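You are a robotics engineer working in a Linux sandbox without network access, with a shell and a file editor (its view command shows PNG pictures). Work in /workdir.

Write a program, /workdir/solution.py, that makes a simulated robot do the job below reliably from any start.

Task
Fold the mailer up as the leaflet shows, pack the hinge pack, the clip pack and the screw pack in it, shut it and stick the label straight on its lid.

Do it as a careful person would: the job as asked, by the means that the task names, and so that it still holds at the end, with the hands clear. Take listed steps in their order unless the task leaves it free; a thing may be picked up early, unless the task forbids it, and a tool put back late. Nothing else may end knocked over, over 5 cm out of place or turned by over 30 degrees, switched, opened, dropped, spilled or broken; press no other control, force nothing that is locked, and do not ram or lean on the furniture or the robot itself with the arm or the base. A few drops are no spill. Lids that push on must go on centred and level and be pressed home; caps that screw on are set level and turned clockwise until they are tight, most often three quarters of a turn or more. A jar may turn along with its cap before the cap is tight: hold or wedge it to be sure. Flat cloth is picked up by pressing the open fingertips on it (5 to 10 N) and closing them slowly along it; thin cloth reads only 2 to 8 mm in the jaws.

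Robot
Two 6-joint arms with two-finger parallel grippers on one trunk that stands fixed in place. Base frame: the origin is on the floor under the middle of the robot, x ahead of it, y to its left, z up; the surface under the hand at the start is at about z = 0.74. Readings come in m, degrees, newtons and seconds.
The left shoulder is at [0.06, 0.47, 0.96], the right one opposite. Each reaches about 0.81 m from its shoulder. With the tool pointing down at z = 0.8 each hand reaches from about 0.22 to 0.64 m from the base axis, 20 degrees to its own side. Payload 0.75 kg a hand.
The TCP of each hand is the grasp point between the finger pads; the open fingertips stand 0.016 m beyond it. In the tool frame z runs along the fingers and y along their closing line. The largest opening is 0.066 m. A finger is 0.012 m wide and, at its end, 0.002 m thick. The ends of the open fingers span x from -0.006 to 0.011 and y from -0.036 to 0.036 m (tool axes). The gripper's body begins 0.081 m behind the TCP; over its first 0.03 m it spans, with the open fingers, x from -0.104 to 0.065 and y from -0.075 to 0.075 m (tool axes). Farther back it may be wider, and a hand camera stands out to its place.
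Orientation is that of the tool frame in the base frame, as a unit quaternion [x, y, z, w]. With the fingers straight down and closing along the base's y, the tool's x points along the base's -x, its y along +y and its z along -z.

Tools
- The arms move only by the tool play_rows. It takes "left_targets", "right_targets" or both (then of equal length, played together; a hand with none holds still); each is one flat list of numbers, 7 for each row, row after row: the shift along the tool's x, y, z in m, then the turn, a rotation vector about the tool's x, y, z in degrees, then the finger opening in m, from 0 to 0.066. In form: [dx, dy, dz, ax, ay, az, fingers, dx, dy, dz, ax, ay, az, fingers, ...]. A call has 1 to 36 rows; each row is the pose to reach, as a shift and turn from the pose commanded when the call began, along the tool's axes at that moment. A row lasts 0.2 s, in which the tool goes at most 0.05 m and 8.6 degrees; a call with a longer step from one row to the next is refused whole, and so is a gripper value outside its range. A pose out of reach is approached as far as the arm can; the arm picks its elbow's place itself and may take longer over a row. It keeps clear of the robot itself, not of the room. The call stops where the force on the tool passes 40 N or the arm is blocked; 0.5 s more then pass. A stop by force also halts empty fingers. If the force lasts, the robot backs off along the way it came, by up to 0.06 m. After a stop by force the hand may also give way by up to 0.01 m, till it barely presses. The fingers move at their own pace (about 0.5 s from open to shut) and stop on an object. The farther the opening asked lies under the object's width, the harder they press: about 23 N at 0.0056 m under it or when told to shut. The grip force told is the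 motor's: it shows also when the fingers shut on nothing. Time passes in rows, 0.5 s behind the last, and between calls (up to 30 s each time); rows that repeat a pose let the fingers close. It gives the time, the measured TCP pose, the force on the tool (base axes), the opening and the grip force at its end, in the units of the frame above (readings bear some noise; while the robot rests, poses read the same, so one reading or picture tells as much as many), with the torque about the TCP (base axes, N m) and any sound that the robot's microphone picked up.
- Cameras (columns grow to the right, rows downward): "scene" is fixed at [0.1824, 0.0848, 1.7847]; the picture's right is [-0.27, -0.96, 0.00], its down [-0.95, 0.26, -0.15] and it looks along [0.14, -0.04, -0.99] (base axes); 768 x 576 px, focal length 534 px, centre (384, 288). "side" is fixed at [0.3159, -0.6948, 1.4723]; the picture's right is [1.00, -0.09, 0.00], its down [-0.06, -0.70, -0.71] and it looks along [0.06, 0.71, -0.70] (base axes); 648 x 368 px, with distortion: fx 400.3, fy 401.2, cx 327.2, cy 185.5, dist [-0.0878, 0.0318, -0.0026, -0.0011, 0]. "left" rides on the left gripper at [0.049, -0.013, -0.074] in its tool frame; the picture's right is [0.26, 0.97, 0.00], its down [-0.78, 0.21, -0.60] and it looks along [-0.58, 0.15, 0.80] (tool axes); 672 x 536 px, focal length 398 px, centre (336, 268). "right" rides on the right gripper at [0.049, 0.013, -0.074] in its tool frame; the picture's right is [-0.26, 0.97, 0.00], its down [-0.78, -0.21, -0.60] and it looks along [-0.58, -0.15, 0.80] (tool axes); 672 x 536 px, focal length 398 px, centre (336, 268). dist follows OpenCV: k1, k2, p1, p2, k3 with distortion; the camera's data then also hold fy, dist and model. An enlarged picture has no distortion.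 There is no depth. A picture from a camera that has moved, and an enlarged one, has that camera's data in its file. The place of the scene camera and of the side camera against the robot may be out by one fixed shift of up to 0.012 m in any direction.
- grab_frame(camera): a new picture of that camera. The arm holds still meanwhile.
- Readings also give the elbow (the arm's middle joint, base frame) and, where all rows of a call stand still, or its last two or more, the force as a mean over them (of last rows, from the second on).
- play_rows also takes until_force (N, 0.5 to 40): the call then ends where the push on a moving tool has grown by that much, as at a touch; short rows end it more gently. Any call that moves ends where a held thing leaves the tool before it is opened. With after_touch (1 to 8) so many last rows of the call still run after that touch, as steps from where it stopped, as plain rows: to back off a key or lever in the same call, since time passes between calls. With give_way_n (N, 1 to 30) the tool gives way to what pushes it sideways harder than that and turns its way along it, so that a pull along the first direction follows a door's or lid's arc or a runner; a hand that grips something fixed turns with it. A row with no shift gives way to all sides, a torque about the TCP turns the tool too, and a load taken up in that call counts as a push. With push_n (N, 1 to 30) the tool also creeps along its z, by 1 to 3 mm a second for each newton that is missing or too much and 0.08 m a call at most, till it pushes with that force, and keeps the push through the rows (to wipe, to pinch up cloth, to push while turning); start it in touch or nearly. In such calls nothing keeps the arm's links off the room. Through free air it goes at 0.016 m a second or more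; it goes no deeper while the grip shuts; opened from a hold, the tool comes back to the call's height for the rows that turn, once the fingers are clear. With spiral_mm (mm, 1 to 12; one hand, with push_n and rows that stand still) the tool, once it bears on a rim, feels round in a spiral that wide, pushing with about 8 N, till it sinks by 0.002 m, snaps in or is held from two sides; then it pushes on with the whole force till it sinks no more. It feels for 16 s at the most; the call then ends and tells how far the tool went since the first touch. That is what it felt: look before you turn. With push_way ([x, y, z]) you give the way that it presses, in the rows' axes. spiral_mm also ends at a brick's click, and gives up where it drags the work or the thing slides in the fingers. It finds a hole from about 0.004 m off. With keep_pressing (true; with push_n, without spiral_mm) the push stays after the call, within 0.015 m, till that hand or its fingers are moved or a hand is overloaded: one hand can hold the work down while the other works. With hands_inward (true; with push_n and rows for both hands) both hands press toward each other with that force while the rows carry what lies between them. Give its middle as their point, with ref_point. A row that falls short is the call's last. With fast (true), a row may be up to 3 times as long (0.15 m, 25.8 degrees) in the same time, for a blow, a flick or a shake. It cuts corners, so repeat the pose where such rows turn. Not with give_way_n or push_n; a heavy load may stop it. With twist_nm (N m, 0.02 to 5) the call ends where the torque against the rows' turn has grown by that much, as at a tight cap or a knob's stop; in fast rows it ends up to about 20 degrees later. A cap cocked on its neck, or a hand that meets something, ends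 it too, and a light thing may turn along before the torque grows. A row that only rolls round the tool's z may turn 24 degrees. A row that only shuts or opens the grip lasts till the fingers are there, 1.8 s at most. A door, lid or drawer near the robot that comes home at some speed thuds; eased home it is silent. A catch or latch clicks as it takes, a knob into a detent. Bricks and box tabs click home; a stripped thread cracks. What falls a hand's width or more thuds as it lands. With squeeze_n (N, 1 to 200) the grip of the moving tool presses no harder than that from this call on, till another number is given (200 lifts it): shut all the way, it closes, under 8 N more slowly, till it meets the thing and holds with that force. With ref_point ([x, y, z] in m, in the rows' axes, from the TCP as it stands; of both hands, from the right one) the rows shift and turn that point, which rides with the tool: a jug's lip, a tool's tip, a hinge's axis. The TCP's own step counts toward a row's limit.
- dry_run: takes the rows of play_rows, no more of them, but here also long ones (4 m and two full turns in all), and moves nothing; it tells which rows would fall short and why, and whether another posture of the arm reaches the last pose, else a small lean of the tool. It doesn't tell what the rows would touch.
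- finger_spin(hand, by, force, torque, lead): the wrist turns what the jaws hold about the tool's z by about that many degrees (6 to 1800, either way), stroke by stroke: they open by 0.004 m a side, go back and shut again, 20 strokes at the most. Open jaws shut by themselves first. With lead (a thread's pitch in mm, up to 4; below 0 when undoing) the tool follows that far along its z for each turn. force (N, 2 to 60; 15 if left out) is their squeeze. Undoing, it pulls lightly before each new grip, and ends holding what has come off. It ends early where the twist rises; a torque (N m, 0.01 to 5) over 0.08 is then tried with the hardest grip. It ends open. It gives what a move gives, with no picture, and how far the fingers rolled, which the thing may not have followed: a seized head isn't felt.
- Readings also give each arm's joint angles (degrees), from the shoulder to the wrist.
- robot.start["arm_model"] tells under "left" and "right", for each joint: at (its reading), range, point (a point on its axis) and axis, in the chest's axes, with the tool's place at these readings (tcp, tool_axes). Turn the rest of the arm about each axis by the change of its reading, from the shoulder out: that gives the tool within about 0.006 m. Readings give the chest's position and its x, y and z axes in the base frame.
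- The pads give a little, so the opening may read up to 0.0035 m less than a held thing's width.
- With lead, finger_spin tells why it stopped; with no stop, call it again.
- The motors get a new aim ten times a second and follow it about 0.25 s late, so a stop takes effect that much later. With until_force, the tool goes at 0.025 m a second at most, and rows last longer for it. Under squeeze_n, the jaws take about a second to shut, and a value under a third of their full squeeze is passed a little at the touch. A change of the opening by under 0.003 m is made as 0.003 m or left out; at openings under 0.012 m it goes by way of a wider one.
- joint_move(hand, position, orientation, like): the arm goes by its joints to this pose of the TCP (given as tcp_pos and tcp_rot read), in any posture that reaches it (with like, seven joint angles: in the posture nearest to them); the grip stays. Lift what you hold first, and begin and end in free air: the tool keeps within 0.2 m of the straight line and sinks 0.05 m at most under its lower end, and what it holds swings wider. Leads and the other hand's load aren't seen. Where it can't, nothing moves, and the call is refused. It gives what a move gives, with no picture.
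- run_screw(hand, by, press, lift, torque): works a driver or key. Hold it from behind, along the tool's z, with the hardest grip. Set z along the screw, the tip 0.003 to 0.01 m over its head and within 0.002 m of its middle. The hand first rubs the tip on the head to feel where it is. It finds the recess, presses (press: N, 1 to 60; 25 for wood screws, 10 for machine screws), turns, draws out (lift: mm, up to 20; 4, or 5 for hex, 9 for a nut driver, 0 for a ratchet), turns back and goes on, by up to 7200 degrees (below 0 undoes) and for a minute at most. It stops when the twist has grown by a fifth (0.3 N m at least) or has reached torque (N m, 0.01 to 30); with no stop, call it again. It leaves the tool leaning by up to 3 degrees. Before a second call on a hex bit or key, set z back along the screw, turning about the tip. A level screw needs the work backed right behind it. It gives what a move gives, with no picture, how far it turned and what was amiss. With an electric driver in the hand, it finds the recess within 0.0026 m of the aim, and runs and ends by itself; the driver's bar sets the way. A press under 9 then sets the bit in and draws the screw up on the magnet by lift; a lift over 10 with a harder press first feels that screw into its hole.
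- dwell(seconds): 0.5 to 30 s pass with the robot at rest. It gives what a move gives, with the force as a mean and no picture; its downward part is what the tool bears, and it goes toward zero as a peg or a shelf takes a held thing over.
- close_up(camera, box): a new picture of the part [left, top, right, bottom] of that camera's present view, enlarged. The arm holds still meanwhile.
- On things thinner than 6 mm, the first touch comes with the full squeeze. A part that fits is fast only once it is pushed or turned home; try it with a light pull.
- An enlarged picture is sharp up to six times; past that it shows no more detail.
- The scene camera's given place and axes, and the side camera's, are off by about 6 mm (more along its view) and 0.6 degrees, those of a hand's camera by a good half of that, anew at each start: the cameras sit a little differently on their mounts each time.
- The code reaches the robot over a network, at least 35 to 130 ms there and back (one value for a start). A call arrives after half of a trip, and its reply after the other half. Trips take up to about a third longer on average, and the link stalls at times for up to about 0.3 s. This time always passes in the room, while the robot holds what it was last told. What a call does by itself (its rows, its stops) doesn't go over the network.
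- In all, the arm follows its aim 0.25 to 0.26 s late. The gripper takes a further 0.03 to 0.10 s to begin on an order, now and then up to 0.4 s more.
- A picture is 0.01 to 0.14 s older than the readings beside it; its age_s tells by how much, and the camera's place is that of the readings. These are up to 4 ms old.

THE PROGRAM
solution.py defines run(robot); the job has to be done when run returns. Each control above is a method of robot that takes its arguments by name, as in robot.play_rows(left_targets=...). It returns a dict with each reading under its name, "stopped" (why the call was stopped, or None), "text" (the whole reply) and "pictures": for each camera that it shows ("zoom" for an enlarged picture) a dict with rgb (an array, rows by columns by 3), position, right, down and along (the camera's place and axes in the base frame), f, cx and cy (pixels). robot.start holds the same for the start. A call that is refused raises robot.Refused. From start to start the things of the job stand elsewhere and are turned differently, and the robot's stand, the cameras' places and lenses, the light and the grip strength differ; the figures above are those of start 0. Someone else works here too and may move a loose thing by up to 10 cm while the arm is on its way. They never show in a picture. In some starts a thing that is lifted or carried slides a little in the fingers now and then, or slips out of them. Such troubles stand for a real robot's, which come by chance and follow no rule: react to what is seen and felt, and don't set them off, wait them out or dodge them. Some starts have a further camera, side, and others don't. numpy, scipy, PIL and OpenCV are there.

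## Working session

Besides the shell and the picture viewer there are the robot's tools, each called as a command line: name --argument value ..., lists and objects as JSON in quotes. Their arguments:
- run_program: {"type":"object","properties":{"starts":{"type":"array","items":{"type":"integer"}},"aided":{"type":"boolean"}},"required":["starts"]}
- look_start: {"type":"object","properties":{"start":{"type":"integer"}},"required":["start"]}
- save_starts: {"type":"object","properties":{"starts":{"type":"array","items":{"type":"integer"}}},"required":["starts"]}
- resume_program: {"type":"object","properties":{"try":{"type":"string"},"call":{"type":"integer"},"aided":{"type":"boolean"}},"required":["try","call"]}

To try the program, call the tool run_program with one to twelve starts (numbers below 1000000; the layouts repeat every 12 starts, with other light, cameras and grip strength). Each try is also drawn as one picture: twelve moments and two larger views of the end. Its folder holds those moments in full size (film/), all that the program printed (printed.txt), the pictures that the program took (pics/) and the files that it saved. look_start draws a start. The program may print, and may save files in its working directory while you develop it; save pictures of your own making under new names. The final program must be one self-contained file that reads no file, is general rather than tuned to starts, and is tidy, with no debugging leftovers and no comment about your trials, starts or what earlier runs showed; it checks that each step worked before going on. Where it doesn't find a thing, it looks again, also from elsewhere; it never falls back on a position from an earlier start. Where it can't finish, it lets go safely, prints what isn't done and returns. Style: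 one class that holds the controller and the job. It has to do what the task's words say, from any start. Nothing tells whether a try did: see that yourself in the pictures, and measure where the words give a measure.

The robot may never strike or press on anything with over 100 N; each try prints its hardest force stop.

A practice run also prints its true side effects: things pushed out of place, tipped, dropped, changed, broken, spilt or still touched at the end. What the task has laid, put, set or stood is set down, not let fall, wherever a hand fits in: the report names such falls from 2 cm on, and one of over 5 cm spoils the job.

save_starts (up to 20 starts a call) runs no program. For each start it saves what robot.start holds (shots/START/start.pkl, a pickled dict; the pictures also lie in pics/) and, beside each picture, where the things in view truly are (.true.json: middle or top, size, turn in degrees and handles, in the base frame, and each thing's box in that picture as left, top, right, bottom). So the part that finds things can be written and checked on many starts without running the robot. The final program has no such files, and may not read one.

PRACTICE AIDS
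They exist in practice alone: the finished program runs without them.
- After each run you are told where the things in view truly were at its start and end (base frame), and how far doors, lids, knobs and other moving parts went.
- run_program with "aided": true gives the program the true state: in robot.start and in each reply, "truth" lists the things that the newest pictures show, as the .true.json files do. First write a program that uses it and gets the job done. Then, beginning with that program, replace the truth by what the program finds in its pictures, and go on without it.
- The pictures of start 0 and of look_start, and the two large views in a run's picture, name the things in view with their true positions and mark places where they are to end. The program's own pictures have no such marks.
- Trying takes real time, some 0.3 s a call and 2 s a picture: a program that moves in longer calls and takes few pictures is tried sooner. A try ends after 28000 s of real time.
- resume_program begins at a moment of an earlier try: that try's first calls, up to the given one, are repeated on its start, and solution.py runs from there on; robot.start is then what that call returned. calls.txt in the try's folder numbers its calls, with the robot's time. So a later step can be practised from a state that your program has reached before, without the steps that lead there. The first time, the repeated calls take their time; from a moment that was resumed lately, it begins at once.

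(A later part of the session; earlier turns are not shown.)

```bash
cd /workdir; cat src/a_head.py
```

```text
"""Fold a roll-end mailer, pack three packs in it, shut it and label it."""
import re
from itertools import product

import cv2
import numpy as np
from scipy.ndimage import map_coordinates
from scipy.optimize import least_squares
from scipy.spatial.transform import Rotation

A = np.array
HANDS = ("left", "right")
SIDE = {"left": -1, "right": 1}     # the end of the mailer (sign of its x) that a hand serves
OTHER = {"left": "right", "right": "left"}

# Lengths are in mm and angles in degrees. The mailer's frame has its origin on the table
# under the middle of the floor, x along the long side and y towards the lid.
TABLE = 740.0
TIP = A([1.5, 0, 16])               # middle of the finger ends, in the tool frame
JOINT_MIN = A([-175, -104, 2, -175, 0, -175.0])
JOINT_MAX = A([175, 70, 178, 175, 126, 175.0])
STIFFNESS = A([43, 265, 227, 10.4, 37, 10.4])   # N m per radian
# How far out an arm may be: its joint zeros, its shoulder, the seat of its fingers and its camera's mount.
ARM_SPREAD = A([1, 0.7, 0.7, 3, 3, 4, 5, 5, 3, 2.5, 2.5, 2.5, 0.4, 0.4, 0.1, 4, 4, 4, 1, 1, 1])
# A finger: half its width and its thickness at the end, and the slopes of its four faces.
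FINGER = (4.92, 2.02, 0.09, 0.425, 0.35, 0.2)
# A hand as boxes, from its fingertips: three stretches of the shut fingers, rail, the two cameras, body.
HAND_BOXES = A([((-10, -9, -20), (8, 9, 0)), ((-20, -20, -50), (14, 20, -20)), ((-30, -36, -97), (20, 36, -50)),
                ((-35, -76, -125), (20, 76, -97)), ((30, -24, -112), (64, 24, -82)), ((-115, -22, -160), (-40, 22, -97)),
                ((-38, -32, -250), (38, 32, -125))])
HAND = np.vstack([np.stack(np.meshgrid(*(np.linspace(a, b, 2 + (b - a) // 20) for a, b in zip(*box))), -1).reshape(-1, 3)
                  for box in HAND_BOXES])
# What stands round the work place: the edge of the robot's stand and the leaflet.
ROOM = A([(180, y, 833) for y in range(-600, 600, 15)]
         + [(615 + 0.45 * z, y, TABLE + z) for y in range(-300, 300, 20) for z in range(0, 260, 20)])
# Azimuth, pitch, roll and place of the right hand for calibration; the left hand mirrors them.
SURVEY = [(230, 80, 0, 160, 140, 70), (200, 50, 0, -40, 100, 110), (110, 60, -120, 180, -20, 150),
          (160, 80, 30, 160, -60, 80), (160, 40, 150, 220, -20, 150), (220, 40, 150, 140, 20, 150),
          (140, 50, 120, -80, 160, 110), (110, 50, 0, 40, 20, 110)]
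UP = A([0, 0, 1.0])
SET = 0.6                           # the share of a fold that a crease keeps when it is held a while
HOME = A([338, -15.0])              # where the middle of the mailer's floor is brought


def turn(axis, angle):
    c, s = np.cos(np.radians(angle)), np.sin(np.radians(angle))
    return A({"x": [[1, 0, 0], [0, c, -s], [0, s, c]], "y": [[c, 0, s], [0, 1, 0], [-s, 0, c]],
              "z": [[c, -s, 0], [s, c, 0], [0, 0, 1]]}[axis])


def rotation(vector):
    return Rotation.from_rotvec(vector, degrees=True).as_matrix()


def rotvec(matrix):
    return Rotation.from_matrix(matrix).as_rotvec(degrees=True)


def norm(v):
    return np.linalg.norm(v, axis=-1)


def unit(v):
    return v / (norm(v)[..., None] + 1e-9)


def wrap(angle, period=360):
    return (angle + period / 2) % period - period / 2


def chain(hand, q):
    """Joint axes, joint points, fingertip place and tool axes for six joint angles."""
    m = SIDE[hand]
    shoulder = A([60, -470.0 * m, 960])
    r0 = turn("z", m * q[0])
    r1 = r0 @ turn("y", q[1])
    r2 = r1 @ turn("y", q[2])
    r3 = r2 @ turn("z", m * q[3])
    tool = r3 @ turn("y", q[4]) @ turn("z", m * q[5])
    elbow = shoulder + r1 @ A([60, 0, 300.0])
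    wrist = elbow + 300 * r2[:, 2]
    axes = A([[0, 0, m], r0[:, 1], r0[:, 1], m * r2[:, 2], r3[:, 1], m * tool[:, 2]])
    return axes, A([shoulder, shoulder, elbow, wrist, wrist, wrist]), wrist + tool @ (TIP + [0, 0, 200]), tool


def forward(hand, q):
    return chain(hand, q)[2:]


def inverse(hand, place, tool):
    """The joint angles that put the fingertips there, with the elbow up and the wrist bent down, or None."""
    m = SIDE[hand]
    w = place - tool @ (TIP + [0, 0, 200]) - [60, -470.0 * m, 960]
    upper, out = np.hypot(60, 300), np.hypot(w[0], w[1])
    c = (w @ w - upper ** 2 - 300 ** 2) / (600 * upper)
    if abs(c) > 1:
        return None
    bend, kink = np.arccos(c), np.arctan2(60, 300)
    lean = np.arctan2(out, w[2]) - np.arctan2(300 * np.sin(bend), upper + 300 * np.cos(bend))
    q0, q1, q2 = np.degrees([np.arctan2(w[1], w[0]), lean - kink, bend + kink])
    r = (turn("z", q0) @ turn("y", q1 + q2)).T @ tool
    q3, q4, q5 = np.degrees([np.arctan2(r[1, 2], r[0, 2]), np.arccos(np.clip(r[2, 2], -1, 1)), np.arctan2(r[2, 1], -r[2, 0])])
    q = A([m * q0, q1, q2, m * q3, q4, m * q5])
    return q if (q >= JOINT_MIN).all() and (q <= JOINT_MAX).all() else None


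def yielding(hand, q, force):
    """Per joint: how far it yields to gravity and to the tool's push, and its friction band."""
    axes, points, tip, tool = chain(hand, q)
    shoulder, elbow, wrist = points[1:4]
    masses = [(1, 0.8, shoulder + 0.7 * (elbow - shoulder)), (2, 0.55, elbow + 0.6 * (wrist - elbow)),
              (4, 0.15, wrist + 45 * tool[:, 2]), (5, 0.59, wrist + tool @ A([-27, 0, 111]))]
    load = np.zeros(6)
    for last, mass, centre in masses:
        load[:last + 1] += (axes * np.cross(centre - points, [0, 0, -0.00981 * mass])).sum(1)[:last + 1]
    push = (axes * np.cross(tip - points, force / 1000)).sum(1)
    sag = A([0, 0.175, 0.183, 0.35, 0.22, 0]) * load
    band = A([0.27, 0.155, 0.122, 0.17, 0.17, 0.29]) + A([0, 0.091, 0.112, 0, 0, 0]) * abs(load)
    return sag - np.degrees(push / STIFFNESS), band


def pointing(azimuth, pitch, roll=0):
    """Tool axes that point at that azimuth and so far below level; at roll 0 the jaws close level."""
    return turn("z", azimuth) @ turn("y", 90 + pitch) @ turn("z", roll)


def clearance(points, place, tool, opening=0):
    """How far a hand in this pose stays from the nearest of these points."""
    points = (points - place) @ tool
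    wider = np.outer([1, 1, 1, 0, 0, 0, 0], [0, opening / 2, 0])
    beyond = np.maximum(HAND_BOXES[:, 0] - wider - points[:, None], points[:, None] - HAND_BOXES[:, 1] - wider)
    return norm(beyond.clip(0)).min()


def posed(hand, place, azimuth, pitch, roll=0):
    """A place and tool axes given for the right hand, mirrored if it is the left one."""
    m = SIDE[hand]
    return A(place, float) * [m, 1, 1], pointing(90 + m * (azimuth - 90), pitch, m * roll)


# The die-cut blank: half its outline, and the slots in its floor.
HALF = [(0, -98), (6, -99.5), (10, -104), (11.5, -109), (95.5, -109), (95.5, -107.3), (119.5, -105.5),
        (145, -91.5), (145, -60.5), (140.5, -56.5), (98, -56.5), (98, -54), (104, -55.3), (153.3, -55.3),
        (153.3, -51.8), (160.5, -51.5), (212.7, -48.5), (212.7, -39), (215.7, -36.5), (215.7, -20),
        (212.7, -17.5), (212.7, 17.5), (215.7, 20), (215.7, 36.5), (212.7, 39), (212.7, 48.5), (160.5, 51.5),
        (153.3, 51.8), (153.3, 55.3), (104, 55.3), (98, 54), (98, 56.5), (140.5, 56.5), (145, 60.5), (145, 91.5),
        (119.5, 105.5), (95.5, 107.3), (95.5, 109), (87.5, 109), (87.5, 111), (99, 114), (108, 120.5),
        (116.5, 130), (126, 143), (132.7, 155), (132.7, 190.5), (87.5, 206), (87.5, 213), (82, 213), (82, 238),
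        (80.5, 246), (75.5, 253.5), (68.5, 258.5), (60, 260.5), (0, 260.5)]
OUTLINE = A(HALF + [(-x, y) for x, y in HALF[-2:0:-1]])
SLOTS = [A([(x - 2.2, y - 11), (x - 2.2, y + 11), (x + 2.2, y + 11), (x + 2.2, y - 11)])
         for x in (-91.3, 91.3) for y in (-28, 28)]


# The panels of the right half: parent, a point of the crease, the way outward from it, and the outline.
SHAPES = {
    "floor": (None, (0, 0), (0, 0), [(98, -54), (98, 54)]),
    "front": ("floor", (0, -54), (0, -1), [(0, -98), (6, -99.5), (11.5, -109), (95.5, -109), (95.5, -54)]),
    "back": ("floor", (0, 54), (0, 1), [(95.5, 54), (95.5, 109)]),
    "lid": ("back", (0, 109), (0, 1), [(87.5, 109), (87.5, 213)]),
    "tuck": ("lid", (0, 213), (0, 1), [(82, 213), (82, 238), (80.5, 246), (75.5, 253.5), (68.5, 258.5), (60, 260.5)]),
    "front ear": ("front", (95.5, 0), (1, 0), [(95.5, -107.3), (119.5, -105.5), (145, -91.5), (145, -60.5),
                                               (140.5, -56.5), (95.5, -56.5)]),
    "back ear": ("back", (95.5, 0), (1, 0), [(95.5, 56.5), (140.5, 56.5), (145, 60.5), (145, 91.5), (119.5, 105.5),
                                             (95.5, 107.3)]),
    "wing": ("lid", (87.5, 0), (1, 0), [(87.5, 111), (99, 114), (108, 120.5), (116.5, 130), (126, 143), (132.7, 155),
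                                        (132.7, 190.5), (87.5, 206)]),
    "outer": ("floor", (98, 0), (1, 0), [(98, -55), (153.3, -55.3), (153.3, 55.3), (98, 55)]),
    "top": ("outer", (153.3, 0), (1, 0), [(153.3, -51.8), (160.3, -51.5), (160.3, 51.5), (153.3, 51.8)]),
    "inner": ("top", (160.3, 0), (1, 0), [(160.3, -51.5), (212.7, -48.5), (212.7, 48.5), (160.3, 51.5)]),
}


def flat_panels():
    """Each panel's parent, hinge point, way outward and outline; side panels go by (name, side)."""
    found = {}
    for name, (parent, point, outward, outline) in SHAPES.items():
        for side in ((-1, 1) if outward[0] else (0,)):
            key, flip = ((name, side), [side, 1]) if side else (name, [1, 1])
            shape = A(outline) * flip if side else np.vstack([outline, A(outline)[::-1] * [-1, 1]])
            found[key] = (parent if parent in found else (parent, side), np.r_[A(point) * flip, 1.5], A(outward) * flip, shape)
    return found


PANELS = flat_panels()
# The cut edges of each panel, as pairs of points in the middle of the card's thickness.
CUTS = {key: A([[(*a, 1.5), (*b, 1.5)] for a, b in zip(shape, np.roll(shape, -1, 0))
                if norm(b - a) > 4 and cv2.pointPolygonTest(OUTLINE.astype(np.float32), tuple((a + b) / 2), True) < 1.5]).reshape(-1, 2, 3)
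        for key, (*_, shape) in PANELS.items()}


def dots(shape, pitch):
    """Points that cover a polygon."""
    low, high = shape.min(0), shape.max(0)
    grid = product(*(np.linspace(a, b, 2 + int((b - a) / pitch)) for a, b in zip(low, high)))
    return A([*shape, *(p for p in grid if cv2.pointPolygonTest(shape.astype(np.float32), p, True) > -1)])


DOTS = {key: dots(shape, 12) for key, (*_, shape) in PANELS.items()}
# Points round each panel: the panel's number, the place on the flat blank and the way along the rim.
RIM_PANEL, RIM, RIM_ALONG = map(A, zip(*(
    (k, [*point, 1.5], [*unit(b - a), 0]) for k, (*_, shape) in enumerate(PANELS.values())
    for a, b in zip(shape, np.roll(shape, -1, 0)) for point in np.linspace(a, b, 1 + round(norm(b - a) / 5))[1:-1])))


def panels(folds):
    """Axes, shift and flat outline of each panel for these crease angles."""
    found = {}
    for key, (parent, hinge, outward, shape) in PANELS.items():
        axes, shift = found.get(parent, (np.eye(3), np.zeros(3)))[:2]
        fold = turn("y", -outward[0] * folds.get(key, 0)) if outward[0] else turn("x", outward[1] * folds.get(key, 0))
        found[key] = (axes @ fold, shift + axes @ (hinge - fold @ hinge), shape)
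    return found


def spot(folds, panel, x, y, z=1.5):
    """Where a point of the flat blank comes to lie."""
    axes, shift, _ = panels(folds)[panel]
    return axes @ [x, y, z] + shift


# Strokes of the right hand that fold a panel; the left hand mirrors them. Each row: the crease's angle; the
# point that the finger touches, as on the flat blank; azimuth, pitch and roll of the hand; its opening; its push.
PAGE = [(0, 104, 180, 9.7, 180, 36, 90, 66, 0), (10, 104.5, 179, 16, 173, 24, 72, 66, 0.8),
        (20, 105, 178, 18.5, 171, 16, 60, 66, 1.1), (50, 105, 178, 18.5, 172, 16, 35, 66, 1.1),
        (90, 105, 178, 18.5, 168, 16, 10, 66, 1.1)]
BACK = [(40, 80, 185, 3, 187, 8, 45, 0, 1), (70, 80, 185, 5, 200, 10, 30, 0, 1), (90, 80, 185, 5, 205, 15, 20, 0, 1),
        (130, 80, 185, 6, 203, 35, 0, 0, 1), (170, 80, 185, 7, 198, 55, 0, 0, 1)]
BACK_LOW = [(70, 70, 122, -3, 207, 27, 40, 0, 1.7), (95, 70, 122, -2.5, 217, 33, 40, 0, 1.7),
            (125, 70, 122, -2, 226, 36, 40, 0, 1.7), (152, 70, 122, -1.5, 226, 38, 40, 0, 1.9)]
FRONT = [(20, -25, -97, -14.5, 135, 76, 135, 66, 2.3), (50, -25, -92, -7, 135, 76, 135, 66, 2.3),
         (75, -25, -91, 0, 135, 76, 135, 66, 2.8), (90, -25, -92, 0, 132, 72, 126, 66, 3.2),
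         (125, -25, -93, 0, 130, 64, 112, 66, 3.2), (160, -25, -94, 0, 130, 62, 106, 66, 3.4)]
EARS = {"front ear": [(0, 133, -81, -3, 178, 42, 120, 0, 0.9), (45, 133, -81, -2.5, 170, 41, 120, 0, 0.9),
                      (90, 133, -81, -2.5, 169, 40, 112, 0, 0.9), (120, 133, -81, -2.5, 175, 41, 100, 0, 0.9),
                      (150, 133, -81, -2.5, 184, 42, 110, 0, 0.9)],
        "back ear": [(0, 133, 81, -3, 202, 47, 100, 0, 0.9), (45, 133, 81, -2.5, 188, 40, 100, 0, 0.9),
                     (90, 133, 81, -2.5, 172, 39, 80, 0, 0.9), (150, 133, 81, -2.5, 157, 39, 80, 0, 0.9)]}
NUDGE = {"back": BACK_LOW, "front": [(0, 76, -100, -3, 90, 75, 0, 0, 0.6)]}
# Strokes that fold a side, in the plane across its creases. Each row: x and z of the finger that works; pitch
# and opening of the hand; the push along x and z. RAISE works with the lower finger and ROLL with the upper one.
RAISE = [(216, 45, 80, 66, 0, 0), (216, 7, 80, 66, 0, 0), (203, 8, 80, 66, -0.8, 0), (196, 19, 80, 66, -1.5, 0.3),
         (186, 30, 80, 66, -1.5, 0.3), (162, 59, 78, 66, -1.2, 0.1), (131, 81, 72, 50, -1.1, -0.1),
         (95, 88, 69, 40, -1, -0.5), (66, 81, 69, 36, -1, -1), (58, 66, 69, 36, -0.7, -1.6), (57, 52, 69, 36, -0.3, -1.7)]
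ROLL = [(152, 100, 69, 40, 0, 0), (140, 67, 69, 40, 0, 0), (128, 67, 69, 40, -0.5, 0), (105, 72, 69, 40, -1.2, -0.3),
        (83, 69, 72, 34, -1.2, -2), (78, 60, 78, 29, -0.6, -4.5), (77, 52, 82, 27, 0, -5), (78, 44, 86, 25, 0.3, -5),
        (80, 36, 88, 20, 0.3, -6), (84, 30, 89, 15, 0, -8), (87, 26, 89, 12, 0, -10), (89, 22, 89, 9, 0, -12),
        (89, 19, 89, 0, 0, -14)]


def blank_edges():
    """Points on the blank's plain edges, their outward normals, and which of them belong to slots."""
    points, normals, slot = [], [], []
    for k, polygon in enumerate([OUTLINE] + SLOTS):
        for a, b in zip(polygon, np.roll(polygon, -1, 0)):
            length, (x, y) = norm(b - a), abs(a + b) / 2
            if length < 8 or x > 214 or (97 < x < 146 and 53 < y < 58):
                continue
            t = (b - a) / length
            for u in np.linspace(2, length - 2, max(2, int(length / 4))):
                points.append([*(a + t * u), 3])
                normals.append([t[1], -t[0], 0])
                slot.append(k > 0)
    return A(points), A(normals), A(slot)


EDGE, EDGE_OUT, EDGE_SLOT = blank_edges()


class View:
    """A picture with its pinhole camera: axes (right, down, along as columns) and place."""

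    def __init__(self, picture):
        self.rgb = picture["rgb"]
        self.f, self.centre = picture["f"], A([picture["cx"], picture["cy"]])
        u, _, v = np.linalg.svd(np.c_[picture["right"], picture["down"], picture["along"]])
        self.axes, self.place = u @ v, 1000 * A(picture["position"], float)
        self.soft = cv2.GaussianBlur(self.rgb.astype(np.float32), (0, 0), 0.7)

    def pixel(self, points):
        q = (points - self.place) @ self.axes
        return self.centre + self.f * q[..., :2] / np.maximum(q[..., 2:], 1.0)

    def point(self, pixels, height):
        """Where the rays through these pixels meet a level plane."""
        ray = np.concatenate([(pixels - self.centre) / self.f, np.ones_like(pixels[..., :1])], -1) @ self.axes.T
        return self.place + ray * (height - self.place[2]) / ray[..., 2:]

    def holds(self, pixels, margin=4):
        return ((pixels > margin) & (pixels < A(self.rgb.shape[1::-1]) - margin)).all(-1)

    def edges(self, image, points, along, outward, reach, hidden=None, ridge=False):
        """Seeks the sharpest fall of `image` across each edge point, or its ridge, within `reach` pixels.

        Gives the pixels found, the edge normals in the picture and the size of the fall."""
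        at = self.pixel(points)
        t = self.pixel(points + along) - at
        n = np.c_[t[:, 1], -t[:, 0]] / (norm(t)[:, None] + 1e-9)
        n *= np.sign(((self.pixel(points + outward) - at) * n).sum(1))[:, None]
        steps = np.arange(-reach - 2, reach + 2.01, 0.5)
        where = (at[:, None] + n[:, None] * steps[:, None] - 0.5).transpose(2, 0, 1)[::-1]
        value = map_coordinates(image, where, order=1, mode="nearest")
        fall, steps = value[:, 2:-2] if ridge else value[:, :-4] - value[:, 4:], steps[2:-2]
        if hidden is not None:
            fall *= map_coordinates(hidden, where, order=0, mode="nearest")[:, 2:-2] == 0
        j = np.argmax(fall[:, 1:-1] * (1 - 0.3 * (steps[1:-1] / (reach + 1)) ** 2), 1) + 1
        before, peak, after = (fall[np.arange(len(j)), j + k] for k in (-1, 0, 1))
        shift = steps[j] + 0.5 * np.clip((before - after) / (2 * (before - 2 * peak + after) - 1e-9), -1, 1)
        return at + n * shift[:, None], n, peak * (self.holds(at) & (abs(shift) < reach))


class Trouble(Exception):
    """A step could not be done."""
```

```bash
cd /workdir; cat src/b_ctl.py
```

```text
class Job:
    # ------------------------------------------------------------------ the arms
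    def __init__(self, robot):
        self.robot, self.now = robot, robot.start
        self.table = TABLE
        self.origin, self.yaw = A([350, 0, TABLE]), -90.0       # the mailer's frame
        self.zero = {h: np.zeros(6) for h in HANDS}             # true less read joint angles
        self.mount = {h: np.zeros(6) for h in HANDS}            # true less told place of a hand camera
        self.scene_fix = np.zeros(6)
        self.shift = {h: np.zeros(3) for h in HANDS}            # true less told place of a shoulder
        self.wrist = {h: np.zeros(6) for h in HANDS}            # true less told seat of the fingers
        self.folds = dict.fromkeys(list(PANELS)[1:], 0.0)       # the angle of each crease
        self.room = ROOM                                        # points on other things, in the base frame
        self.grip = {h: 66.0 for h in HANDS}
        self.sent, self.goal, self.way, self.trim, self.push = {}, {}, {}, {}, {}
        self.adrift = set()                                     # hands whose command is not exactly known
        for h in HANDS:
            self.rest(h)
        self.scene = View(robot.start["pictures"]["scene"])

    def call(self, name, **arguments):
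        reply = getattr(self.robot, name)(**arguments)
        if "left_tcp_pos" in reply:
            self.now = reply
        return reply

    def reading(self, h):
        tool = Rotation.from_quat(self.now[h + "_tcp_rot"]).as_matrix()
        return 1000 * A(self.now[h + "_tcp_pos"]) + tool @ TIP, tool

    def joints(self, h):
        """The joint angles as read, refined by the finer reading of the tool's pose."""
        coarse = np.delete(A(self.now[h + "_joint angles"], float), 2)
        fine = inverse(h, *self.reading(h))
        return fine if fine is not None and abs(fine - coarse).max() < 1 else coarse

    def opening(self, h):
        return 1000 * self.now[h + "_opening"]

    def rest(self, h):
        """Takes the arm's present pose as its command, as the robot does after a stop."""
        self.sent[h], self.goal[h] = self.reading(h), self.joints(h)
        self.way[h], self.trim[h], self.push[h] = np.zeros(6), np.zeros(6), np.zeros(3)
        self.adrift.add(h)

    def anchor(self, h):
        """Rows are relative; in free air, this gives the hand the command that it is thought to have."""
        place, tool = self.sent[h]
        self.call("joint_move", hand=h, position=((place - tool @ TIP) / 1000).tolist(),
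                  orientation=Rotation.from_matrix(tool).as_quat().tolist(), like=np.insert(self.goal[h], 2, 0).tolist())
        self.adrift.discard(h)

    def world(self, place):
        return self.origin + A(place, float) @ turn("z", self.yaw).T

    def local(self, place):
        return (A(place, float) - self.origin) @ turn("z", self.yaw)

    def true_pose(self, h, q):
        place, tool = forward(h, q + self.zero[h])
        return place + self.shift[h] + tool @ self.wrist[h][:3], tool @ rotation(self.wrist[h][3:])

    def pose_at(self, h, q):
        place, tool = self.true_pose(h, q)
        return self.local(place), turn("z", -self.yaw) @ tool

    def pose(self, h):
        """Where the fingertips truly are, in the mailer's frame."""
        return self.pose_at(h, self.joints(h))

    def aim(self, h):
        return self.pose_at(h, self.goal[h])

    def lag(self, h):
        return self.pose(h)[0] - self.aim(h)[0]

    def solve(self, h, place, tool):
        tool = turn("z", self.yaw) @ tool @ rotation(-self.wrist[h][3:])
        q = inverse(h, self.world(place) - self.shift[h] - tool @ self.wrist[h][:3], tool)
        return None if q is None else q - self.zero[h]

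    def easy(self, h, place, tool):
        """Whether a pose lies well within reach, with the wrist bent enough to be steered."""
        q = self.solve(h, place, tool)
        return q is not None and q[2] > 34 and q[4] > 24

    def path(self, h, stops, step=30, swing=6.5):
        """Rows (joints, opening, push) through stops of (place, tool axes, opening, push); None keeps one."""
        rows = []
        last = [*self.aim(h), self.grip[h], self.push[h]]
        for stop in stops:
            stop = list(stop) + [None] * 4
            new = [a if b is None else A(b, float) for a, b in zip(last, stop)]
            spin = rotvec(last[1].T @ new[1])
            n = int(np.ceil(max(1, norm(new[0] - last[0]) / step, norm(spin) / swing, norm(new[3] - last[3]) / 4) - 1e-3))
            for u in np.arange(1, n + 1) / n:
                place = last[0] + u * (new[0] - last[0])
                q = self.solve(h, place, last[1] @ rotation(u * spin))
                if q is None:
                    raise Trouble(f"the {h} hand cannot reach {np.round(self.world(place))}")
                rows.append((q, float(new[2]), last[3] + u * (new[3] - last[3])))
            last = new
        return rows

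    @staticmethod
    def sweep(h, q0, q1):
        """Joint angles, row by row, of a quick move through free air."""
        places, tools = zip(*(forward(h, q) for q in np.linspace(q0, q1, 11)))
        pace = max(norm(np.diff(places, axis=0)).max() / 72,
                   max(norm(rotvec(a.T @ b)) for a, b in zip(tools, tools[1:])) / 17)
        n = int(np.ceil(10 * pace)) + 1
        return [q0 + u * (q1 - q0) for u in (np.r_[0.5, np.arange(1.5, n - 1), n - 1] / (n - 1) if n > 1 else [1])]

    def obstacles(self, h):
        """Points on all that a hand has to keep clear of."""
        card = np.vstack([DOTS[key] @ axes[:, :2].T + shift + 1.5 * axes[:, 2]
                          for key, (axes, shift, _) in panels(self.folds).items()])
        place, tool = self.aim(OTHER[h])
        return np.vstack([card[card[:, 2] > 6], place + HAND @ tool.T, self.local(self.room)])

    def route(self, h, place, tool, grip=None):
        """Rows that take the arm by its joints to a pose, with a detour where the direct way is not clear."""
        grip = self.grip[h] if grip is None else grip
        start, goal, points = self.goal[h], self.solve(h, place, tool), self.obstacles(h)
        if goal is None:
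            raise Trouble(f"the {h} hand cannot reach {np.round(self.world(place))}")

        def near(q):
            place, tool = self.pose_at(h, q)
            ways = [(0, 0, 70), (0, -50, 90), (90 * SIDE[h], -30, 60), -90 * tool[:, 2], (0, -40, 170), (120 * SIDE[h], -60, 150)]
            return [q] + [v for v in (self.solve(h, place + way, tool) for way in ways) if v is not None]

        def risk(q0, q1):
            count = 2 + int(abs(q1 - q0).max() / 3)
            poses = [self.pose_at(h, q) for q in np.linspace(q0, q1, count)[1:-1]]
            return sum(max(0, 22 - min(clearance(points, *pose, max(grip, self.grip[h])), pose[0][2] + 5)) ** 2 / 20
                       for pose in poses) + abs(q1 - q0).max() / 30

        legs = [(start, goal)]
        if risk(start, goal) > abs(goal - start).max() / 30 + 3:
            outs, ins = ([(risk(q, v), v) for v in near(q)] for q in (start, goal))
            (_, out), (_, into) = min(product(outs, ins), key=lambda p: p[0][0] + p[1][0] + risk(p[0][1], p[1][1]))
            legs = [(a, b) for a, b in ((start, out), (out, into), (into, goal)) if a is not b]
        rows = [q for a, b in legs for q in [*self.sweep(h, a, b), b]][:-1]
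        return [(q, grip, np.zeros(3)) for q in rows]

    def play(self, plans, ways=None, resume=6, **options):
        """Plays rows for one hand or both, with each joint's sag and friction made up for."""
        count = max(map(len, plans.values()))
        for first in range(0, count, 36):
            targets = {}
            for h, plan in plans.items():
                origin, axes = self.sent[h]
                origin, targets[h + "_targets"] = origin - axes @ TIP, []
                for k in range(first, min(first + 36, count)):
                    q, self.grip[h], self.push[h] = plan[min(k, len(plan) - 1)]
                    self.way[h] = ways[h] if ways else np.clip(self.way[h] + (q - self.goal[h]) / 0.1, -1, 1)
                    self.goal[h] = q
                    sag, band = yielding(h, q, turn("z", self.yaw) @ self.push[h])
                    place, tool = self.sent[h] = forward(h, q - sag + band * self.way[h] + self.trim[h])
                    shift = (place - tool @ TIP - origin) @ axes / 1000
                    targets[h + "_targets"] += [*map(float, shift), *map(float, rotvec(axes.T @ tool)),
                                                float(np.clip(self.grip[h] / 1000, 0, 0.066))]
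            reply = self.call("play_rows", **targets, **options)
            if "held thing" in (reply["stopped"] or "") and resume:
                # Card that yields between the fingers is taken for a thing that slips: go on from there.
                done = first + int(re.search(r"row (\d+)", reply["stopped"])[1]) - 1
                self.sent, self.adrift = {h: self.reading(h) for h in HANDS}, set(HANDS)
                rest = {h: plans.get(h, [])[done:] or [(self.goal[h], self.grip[h], self.push[h])] for h in HANDS}
                return self.play(rest, resume=resume - 1, **options)
            astray = any(norm(self.lag(h)) > 35 + 5 * norm(self.push[h][:2]) for h in plans)
            if reply["stopped"] or "out of reach" in reply["text"] or astray:
                for h in HANDS if reply["stopped"] else plans:
                    self.rest(h)
                raise Trouble(reply["stopped"] or "a hand fell short of its way")

    def go(self, h, *stops, step=30, swing=6.5, **options):
        """Takes a hand through stops. If the other holds the mailer down, it takes up the sideways push."""
        plans, other = {h: self.path(h, stops, step, swing)}, OTHER[h]
        if self.push[other][2] < -10:
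            plans[other] = [(self.goal[other], self.grip[other], np.r_[-0.8 * push[:2], self.push[other][2]])
                            for *_, push in plans[h]]
        self.play(plans, **options)

    def fly(self, **poses):
        """Takes hands through free air to (place, tool axes[, opening])."""
        for h in poses:
            self.trim[h] = np.zeros(6)
        self.play({h: self.route(h, *pose) for h, pose in poses.items()}, fast=True)
        for h in self.adrift & set(poses):
            self.anchor(h)

    def settle(self, *hands, within=0.8, tries=4):
        """Trims the command of hands in free air till they stand where they should."""
        for _ in range(tries):
            plans, ways = {}, {}
            for h in (h for h in hands if norm(self.lag(h)) > within):
                error = self.goal[h] - self.joints(h)
                error *= abs(error) > [0.04, 0.04, 0.05, 0.1, 0.1, 0.3]
                back = (error != 0) & (error * self.way[h] <= 0)
                self.trim[h] = self.trim[h] + np.clip(np.where(back, 0.5, 1) * error, -1, 1)
                plans[h], ways[h] = [(self.goal[h], self.grip[h], self.push[h])], np.where(back, np.sign(error), self.way[h])
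            if not plans:
                break
            self.play(plans, ways)

    def park(self, *hands):
        """Takes hands up and aside, out of the scene camera's way."""
        self.fly(**{h: (self.local([300, -400 * SIDE[h], self.table + 230]),
                        pointing(55 * SIDE[h] - self.yaw, 75)) for h in hands})
```

```bash
cd /workdir; cat src/c_see.py src/d_place.py
```

```text
    # ------------------------------------------------------------------ seeing the folded mailer
    def placed(self, state):
        """Axes, shift and flat outline of each panel in the base frame."""
        frame, origin = turn("z", state["yaw"]), A([state["x"], state["y"], self.table])
        return {key: (frame @ axes, origin + frame @ shift, shape) for key, (axes, shift, shape) in panels(state).items()}

    def sketch(self, view, state):
        """The mailer as a view from above would show it: 1 on its faces and 2 on cut edges that face up."""
        image, parts = np.zeros(view.rgb.shape[:2], np.uint8), []
        for key, (axes, shift, shape) in self.placed(state).items():
            face = shape @ axes[:, :2].T + shift
            cuts = CUTS[key] @ axes.T + shift
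            along = cuts[:, 1] - cuts[:, 0]
            upward = np.cross(along, axes[:, 2]) / norm(along)[:, None]
            upward *= np.sign(((cuts[:, 0] - face.mean(0)) * upward).sum(1))[:, None]
            parts.append((face[:, 2].max(), [face, face + 3 * axes[:, 2]], cuts[upward[:, 2] > 0.6]))
        for _, faces, cuts in sorted(parts, key=lambda part: part[0]):
            for face in np.round(16 * view.pixel(A(faces)) - 8).astype(np.int32):
                cv2.fillPoly(image, [face], 1, shift=4)
            cv2.polylines(image, np.round(16 * view.pixel(cuts) - 8).astype(np.int32), False, 2, 2, shift=4)
        return image

    def evidence(self, view):
        """Per pixel, what speaks for a face of the card, and what for the dashes of a cut edge."""
        red, blue = view.soft[..., 0], view.soft[..., 2]
        warmth, rough = (red - blue) / (red + blue + 10), self.cardness(view.soft) > 0.5
        card, table = np.median(warmth[rough]), np.median(warmth[~rough])
        face = np.clip(((warmth - table) / (card - table) - 0.68) / 0.3, -0.5, 0.5) * rough - 0.5 * ~rough
        grey = view.soft.mean(2)
        dashes = np.sqrt(cv2.cornerMinEigenVal(grey, 5).clip(0)) / (cv2.blur(grey, (7, 7)) + 25)
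        return face, cv2.GaussianBlur(dashes, (0, 0), 1.2) * rough / 0.012

    def refine(self, view, state, expected, spread):
        """Draws the mailer's outline and cut edges onto those in the view."""
        face, dashes = self.evidence(view)
        keys = list(state)

        def rim(values, offset=0):
            axes, shift, _ = zip(*self.placed(dict(zip(keys, values))).values())
            axes, shift = A(axes)[RIM_PANEL], A(shift)[RIM_PANEL]
            return (axes @ (RIM + offset * UP)[..., None])[..., 0] + shift, (axes @ RIM_ALONG[..., None])[..., 0], axes[..., 2]

        def misfit(values):
            error = ((view.pixel(rim(values, offset)[0]) - at) * normal).sum(1)[good]
            return np.r_[np.arcsinh(error / leeway) / 2, (values - [expected[k] for k in keys]) / [spread[k] for k in keys]]

        values = A([state[key] for key in keys])
        for reach in (9, 5, 3):
            image, (points, along, thick) = self.sketch(view, dict(zip(keys, values))), rim(values)
            across = unit(np.cross(along, points - view.place))
            drawn = [map_coordinates(image, view.pixel(points + k * across).T[::-1] - 0.5, order=0) for k in (-2.8, 0, 2.8)]
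            outward = across * np.where(drawn[2] == 0, 1, -1)[:, None]
            cut, outline = drawn[1] == 2, (drawn[0] == 0) != (drawn[2] == 0)
            offset = (~cut * 1.5 * np.sign((thick * outward).sum(1)))[:, None]
            edge = view.edges(view.soft[..., 0] - view.soft[..., 2], rim(values, offset)[0], along, outward, reach)
            ridge = view.edges(dashes, points, along, outward, reach, ridge=True)
            at, normal, leeway = np.where(cut[:, None], ridge[0], edge[0]), edge[1], reach / 4
            good = np.where(cut, ridge[2] > 1.5, outline & (edge[2] > 8))
            values = least_squares(misfit, values, max_nfev=5).x
        return dict(zip(keys, values))

    def fit(self, view, doubtful=()):
        """Fits the mailer's frame and creases to a view; the doubtful creases may be at any angle."""
        face, dashes = self.evidence(view)
        cut, area = np.maximum(face, 0) + np.minimum(dashes, 2.5) - 0.8, (norm(self.origin - view.place) / view.f) ** 2
        creases = {**dict.fromkeys(list(PANELS)[1:], 0.0), **self.folds}
        state = expected = {"x": self.origin[0], "y": self.origin[1], "yaw": self.yaw, **creases}
        spread = {**dict.fromkeys(creases, 1.5), "front": 6, "back": 6, **dict.fromkeys([*doubtful, "x", "y", "yaw"], 30)}

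        def score(state):
            image = self.sketch(view, state)
            strain = sum(4 * abs(state[key] - angle) / spread[key] for key, angle in creases.items())
            return area * (face[image == 1].sum() + cut[image == 2].sum()) - strain

        best = score(state)
        for step in (8, 4, 4, 2):
            for key in ["x", "y", "yaw", *(key for key in creases if spread[key] > 2)]:
                values = np.arange(0, 125, 2.0) if key in doubtful else state[key] + A([-step, step]) / (1 + (key == "yaw"))
                for trial in ({**state, key: value} for value in values):
                    best, state = max((best, state), (score(trial), trial), key=lambda pair: pair[0])
        state = self.refine(view, state, expected, spread)
        image = self.sketch(view, state)
        self.origin, self.yaw = A([state.pop("x"), state.pop("y"), self.table]), state.pop("yaw")
        self.folds = {key: state[key] if spread[key] > 2 else angle for key, angle in creases.items()}
        return face[image == 1].mean() + 0.5

    def look(self, *doubtful):
        """Takes the hands away and measures the mailer anew."""
        self.park(*HANDS)
        view = self.scene_view(self.world([0, 40, 30]), 600)
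        self.fit(view, doubtful)
        return view


    # ------------------------------------------------------------------ placing the blank
    def press(self, force=14, **poses):
        """Comes down on (place, tool axes[, opening]) and keeps pressing there."""
        self.fly(**{h: (p[0] + [0, 0, 30], p[1], p[2] if len(p) > 2 else 0) for h, p in poses.items()})
        self.play({h: self.path(h, [(p[0] + [0, 0, 8],)], 13) for h, p in poses.items()})
        self.settle(*poses)
        self.play({h: self.path(h, [(p[0],), (None, None, None, [0, 0, -force])]) for h, p in poses.items()})
        for _ in range(5):
            sunk = {h: self.lag(h)[2] for h in poses if self.lag(h)[2] < -2.5}
            if not sunk:
                return
            self.play({h: self.path(h, [(self.aim(h)[0] + [0, 0, depth],)]) for h, depth in sunk.items()})
        raise Trouble("a hand finds nothing to press on")

    def release(self, *hands, up=30):
        """Takes the push off and lifts the hands."""
        self.play({h: self.path(h, [(None, None, None, [0, 0, 0]), (self.aim(h)[0] + [0, 0, up],)], 15) for h in hands})

    def fingertip_for(self, h, track):
        """The steepest tool axes with which a hand can follow these places over the table, or None."""
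        if self.world(track)[:, 0].min() < 270:
            return None
        tools = (pointing(55 * SIDE[h] - self.yaw, pitch, 30 * SIDE[h]) for pitch in (85, 72, 60))
        return next((tool for tool in tools if all(self.easy(h, place, tool) for place in track)), None)

    def plan_drag(self):
        """Tracks and tool axes for two fingertips that drag the flat blank a stretch towards its home."""
        middle, rest = A([0, 62, 0.0]), wrap(-90 - self.yaw)
        spots = A([(x, y, 3) for x in range(-200, 201, 20) for y in range(-90, 241, 20)
                   if cv2.pointPolygonTest(OUTLINE.astype(np.float32), (x, y), True) > 16])
        for most, farthest in ((65, 150), (45, 150), (30, 100), (15, 80), (0, 50)):
            angle = np.clip(rest, -most, most)
            goal = [*HOME, 0] + turn("z", -90) @ middle - [55 * min(1, abs(rest - angle) / 20), 0, -self.table]
            shift = self.local(goal) - middle
            shift *= min(1, farthest / (norm(shift) + 1e-6))
            tracks = np.stack([middle + u * shift + (spots - middle) @ turn("z", u * angle).T for u in np.linspace(0, 1, 5)], 1)
            options = [[(track, tool) for track in tracks for tool in [self.fingertip_for(h, track)] if tool is not None]
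                       for h in HANDS]
            pairs = sorted(product(*options), key=lambda pair: (
                abs(norm(pair[0][0][0] - pair[1][0][0]) - 240) + 0.5 * norm(pair[0][0][0] + pair[1][0][0] - 2 * middle)
                + 400 * (pair[0][1][2, 2] + pair[1][1][2, 2])))
            for (left, left_tool), (right, right_tool) in pairs:
                if (self.world(left) - self.world(right))[:, 1].min() > 110 and all(
                        clearance(a + HAND @ left_tool.T, b, right_tool) > 32 for a, b in zip(left, right)):
                    return {"left": (left, left_tool), "right": (right, right_tool)}
        raise Trouble("the blank is out of reach")

    def drag(self, tracks, force=12):
        """Presses fingertips on the card and slides it along their tracks."""
        self.press(force, **{h: (track[0], tool) for h, (track, tool) in tracks.items()})
        count = int(max(norm(np.diff(track, axis=0)).max() for track, _ in tracks.values()) / 10) + 1
        plans = {}
        for h, (track, _) in tracks.items():
            track = track - track[0] + self.aim(h)[0]
            places = np.vstack([np.linspace(a, b, count + 1)[1:] for a, b in zip(track, track[1:])])
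            ways = np.repeat(np.diff(track, axis=0), count, 0)
            pushes = 0.3 * force * ways / (norm(ways)[:, None] + 2) - [0, 0, force]
            plans[h] = self.path(h, [(place, None, None, push) for place, push in zip(places, pushes)])
        self.play(plans)
        self.release(*tracks)

    def bring(self, x, y):
        """Slides the mailer by its floor till it lies square at that place before the robot."""
        shift, angle = self.local([x, y, self.table]), wrap(-90 - self.yaw)
        h = "left" if self.origin[1] + y > 30 else "right"
        place, tool = posed(h, (15, -12, 3), 150, 84, -120)
        self.drag({h: (A([u * shift + turn("z", u * angle) @ place for u in (0, 0.5, 1)]), tool)})
        self.origin, self.yaw = self.world(shift), -90.0

    def at_home(self):
        return norm(self.origin[:2] - HOME) < 9 and abs(wrap(self.yaw + 90)) < 3

    def get_ready(self):
        """Calibrates hands and cameras on the flat blank and brings it before the robot, lid away."""
        self.park(*HANDS)
        self.find_blank()
        for _ in range(5):
            before, at_home = self.world(OUTLINE @ np.eye(2, 3)), self.at_home()
            views = self.survey()
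            view = self.find_blank()
            if norm(self.world(OUTLINE @ np.eye(2, 3)) - before).max() > 3:
                continue
            good = self.calibrate(views)
            self.fix_scene(view)
            if good and at_home:
                return
            for _ in range(10):
                if self.at_home():
                    break
                self.drag(self.plan_drag())
                self.park(*HANDS)
                self.find_blank()
        raise Trouble("the blank could not be placed and measured")
```

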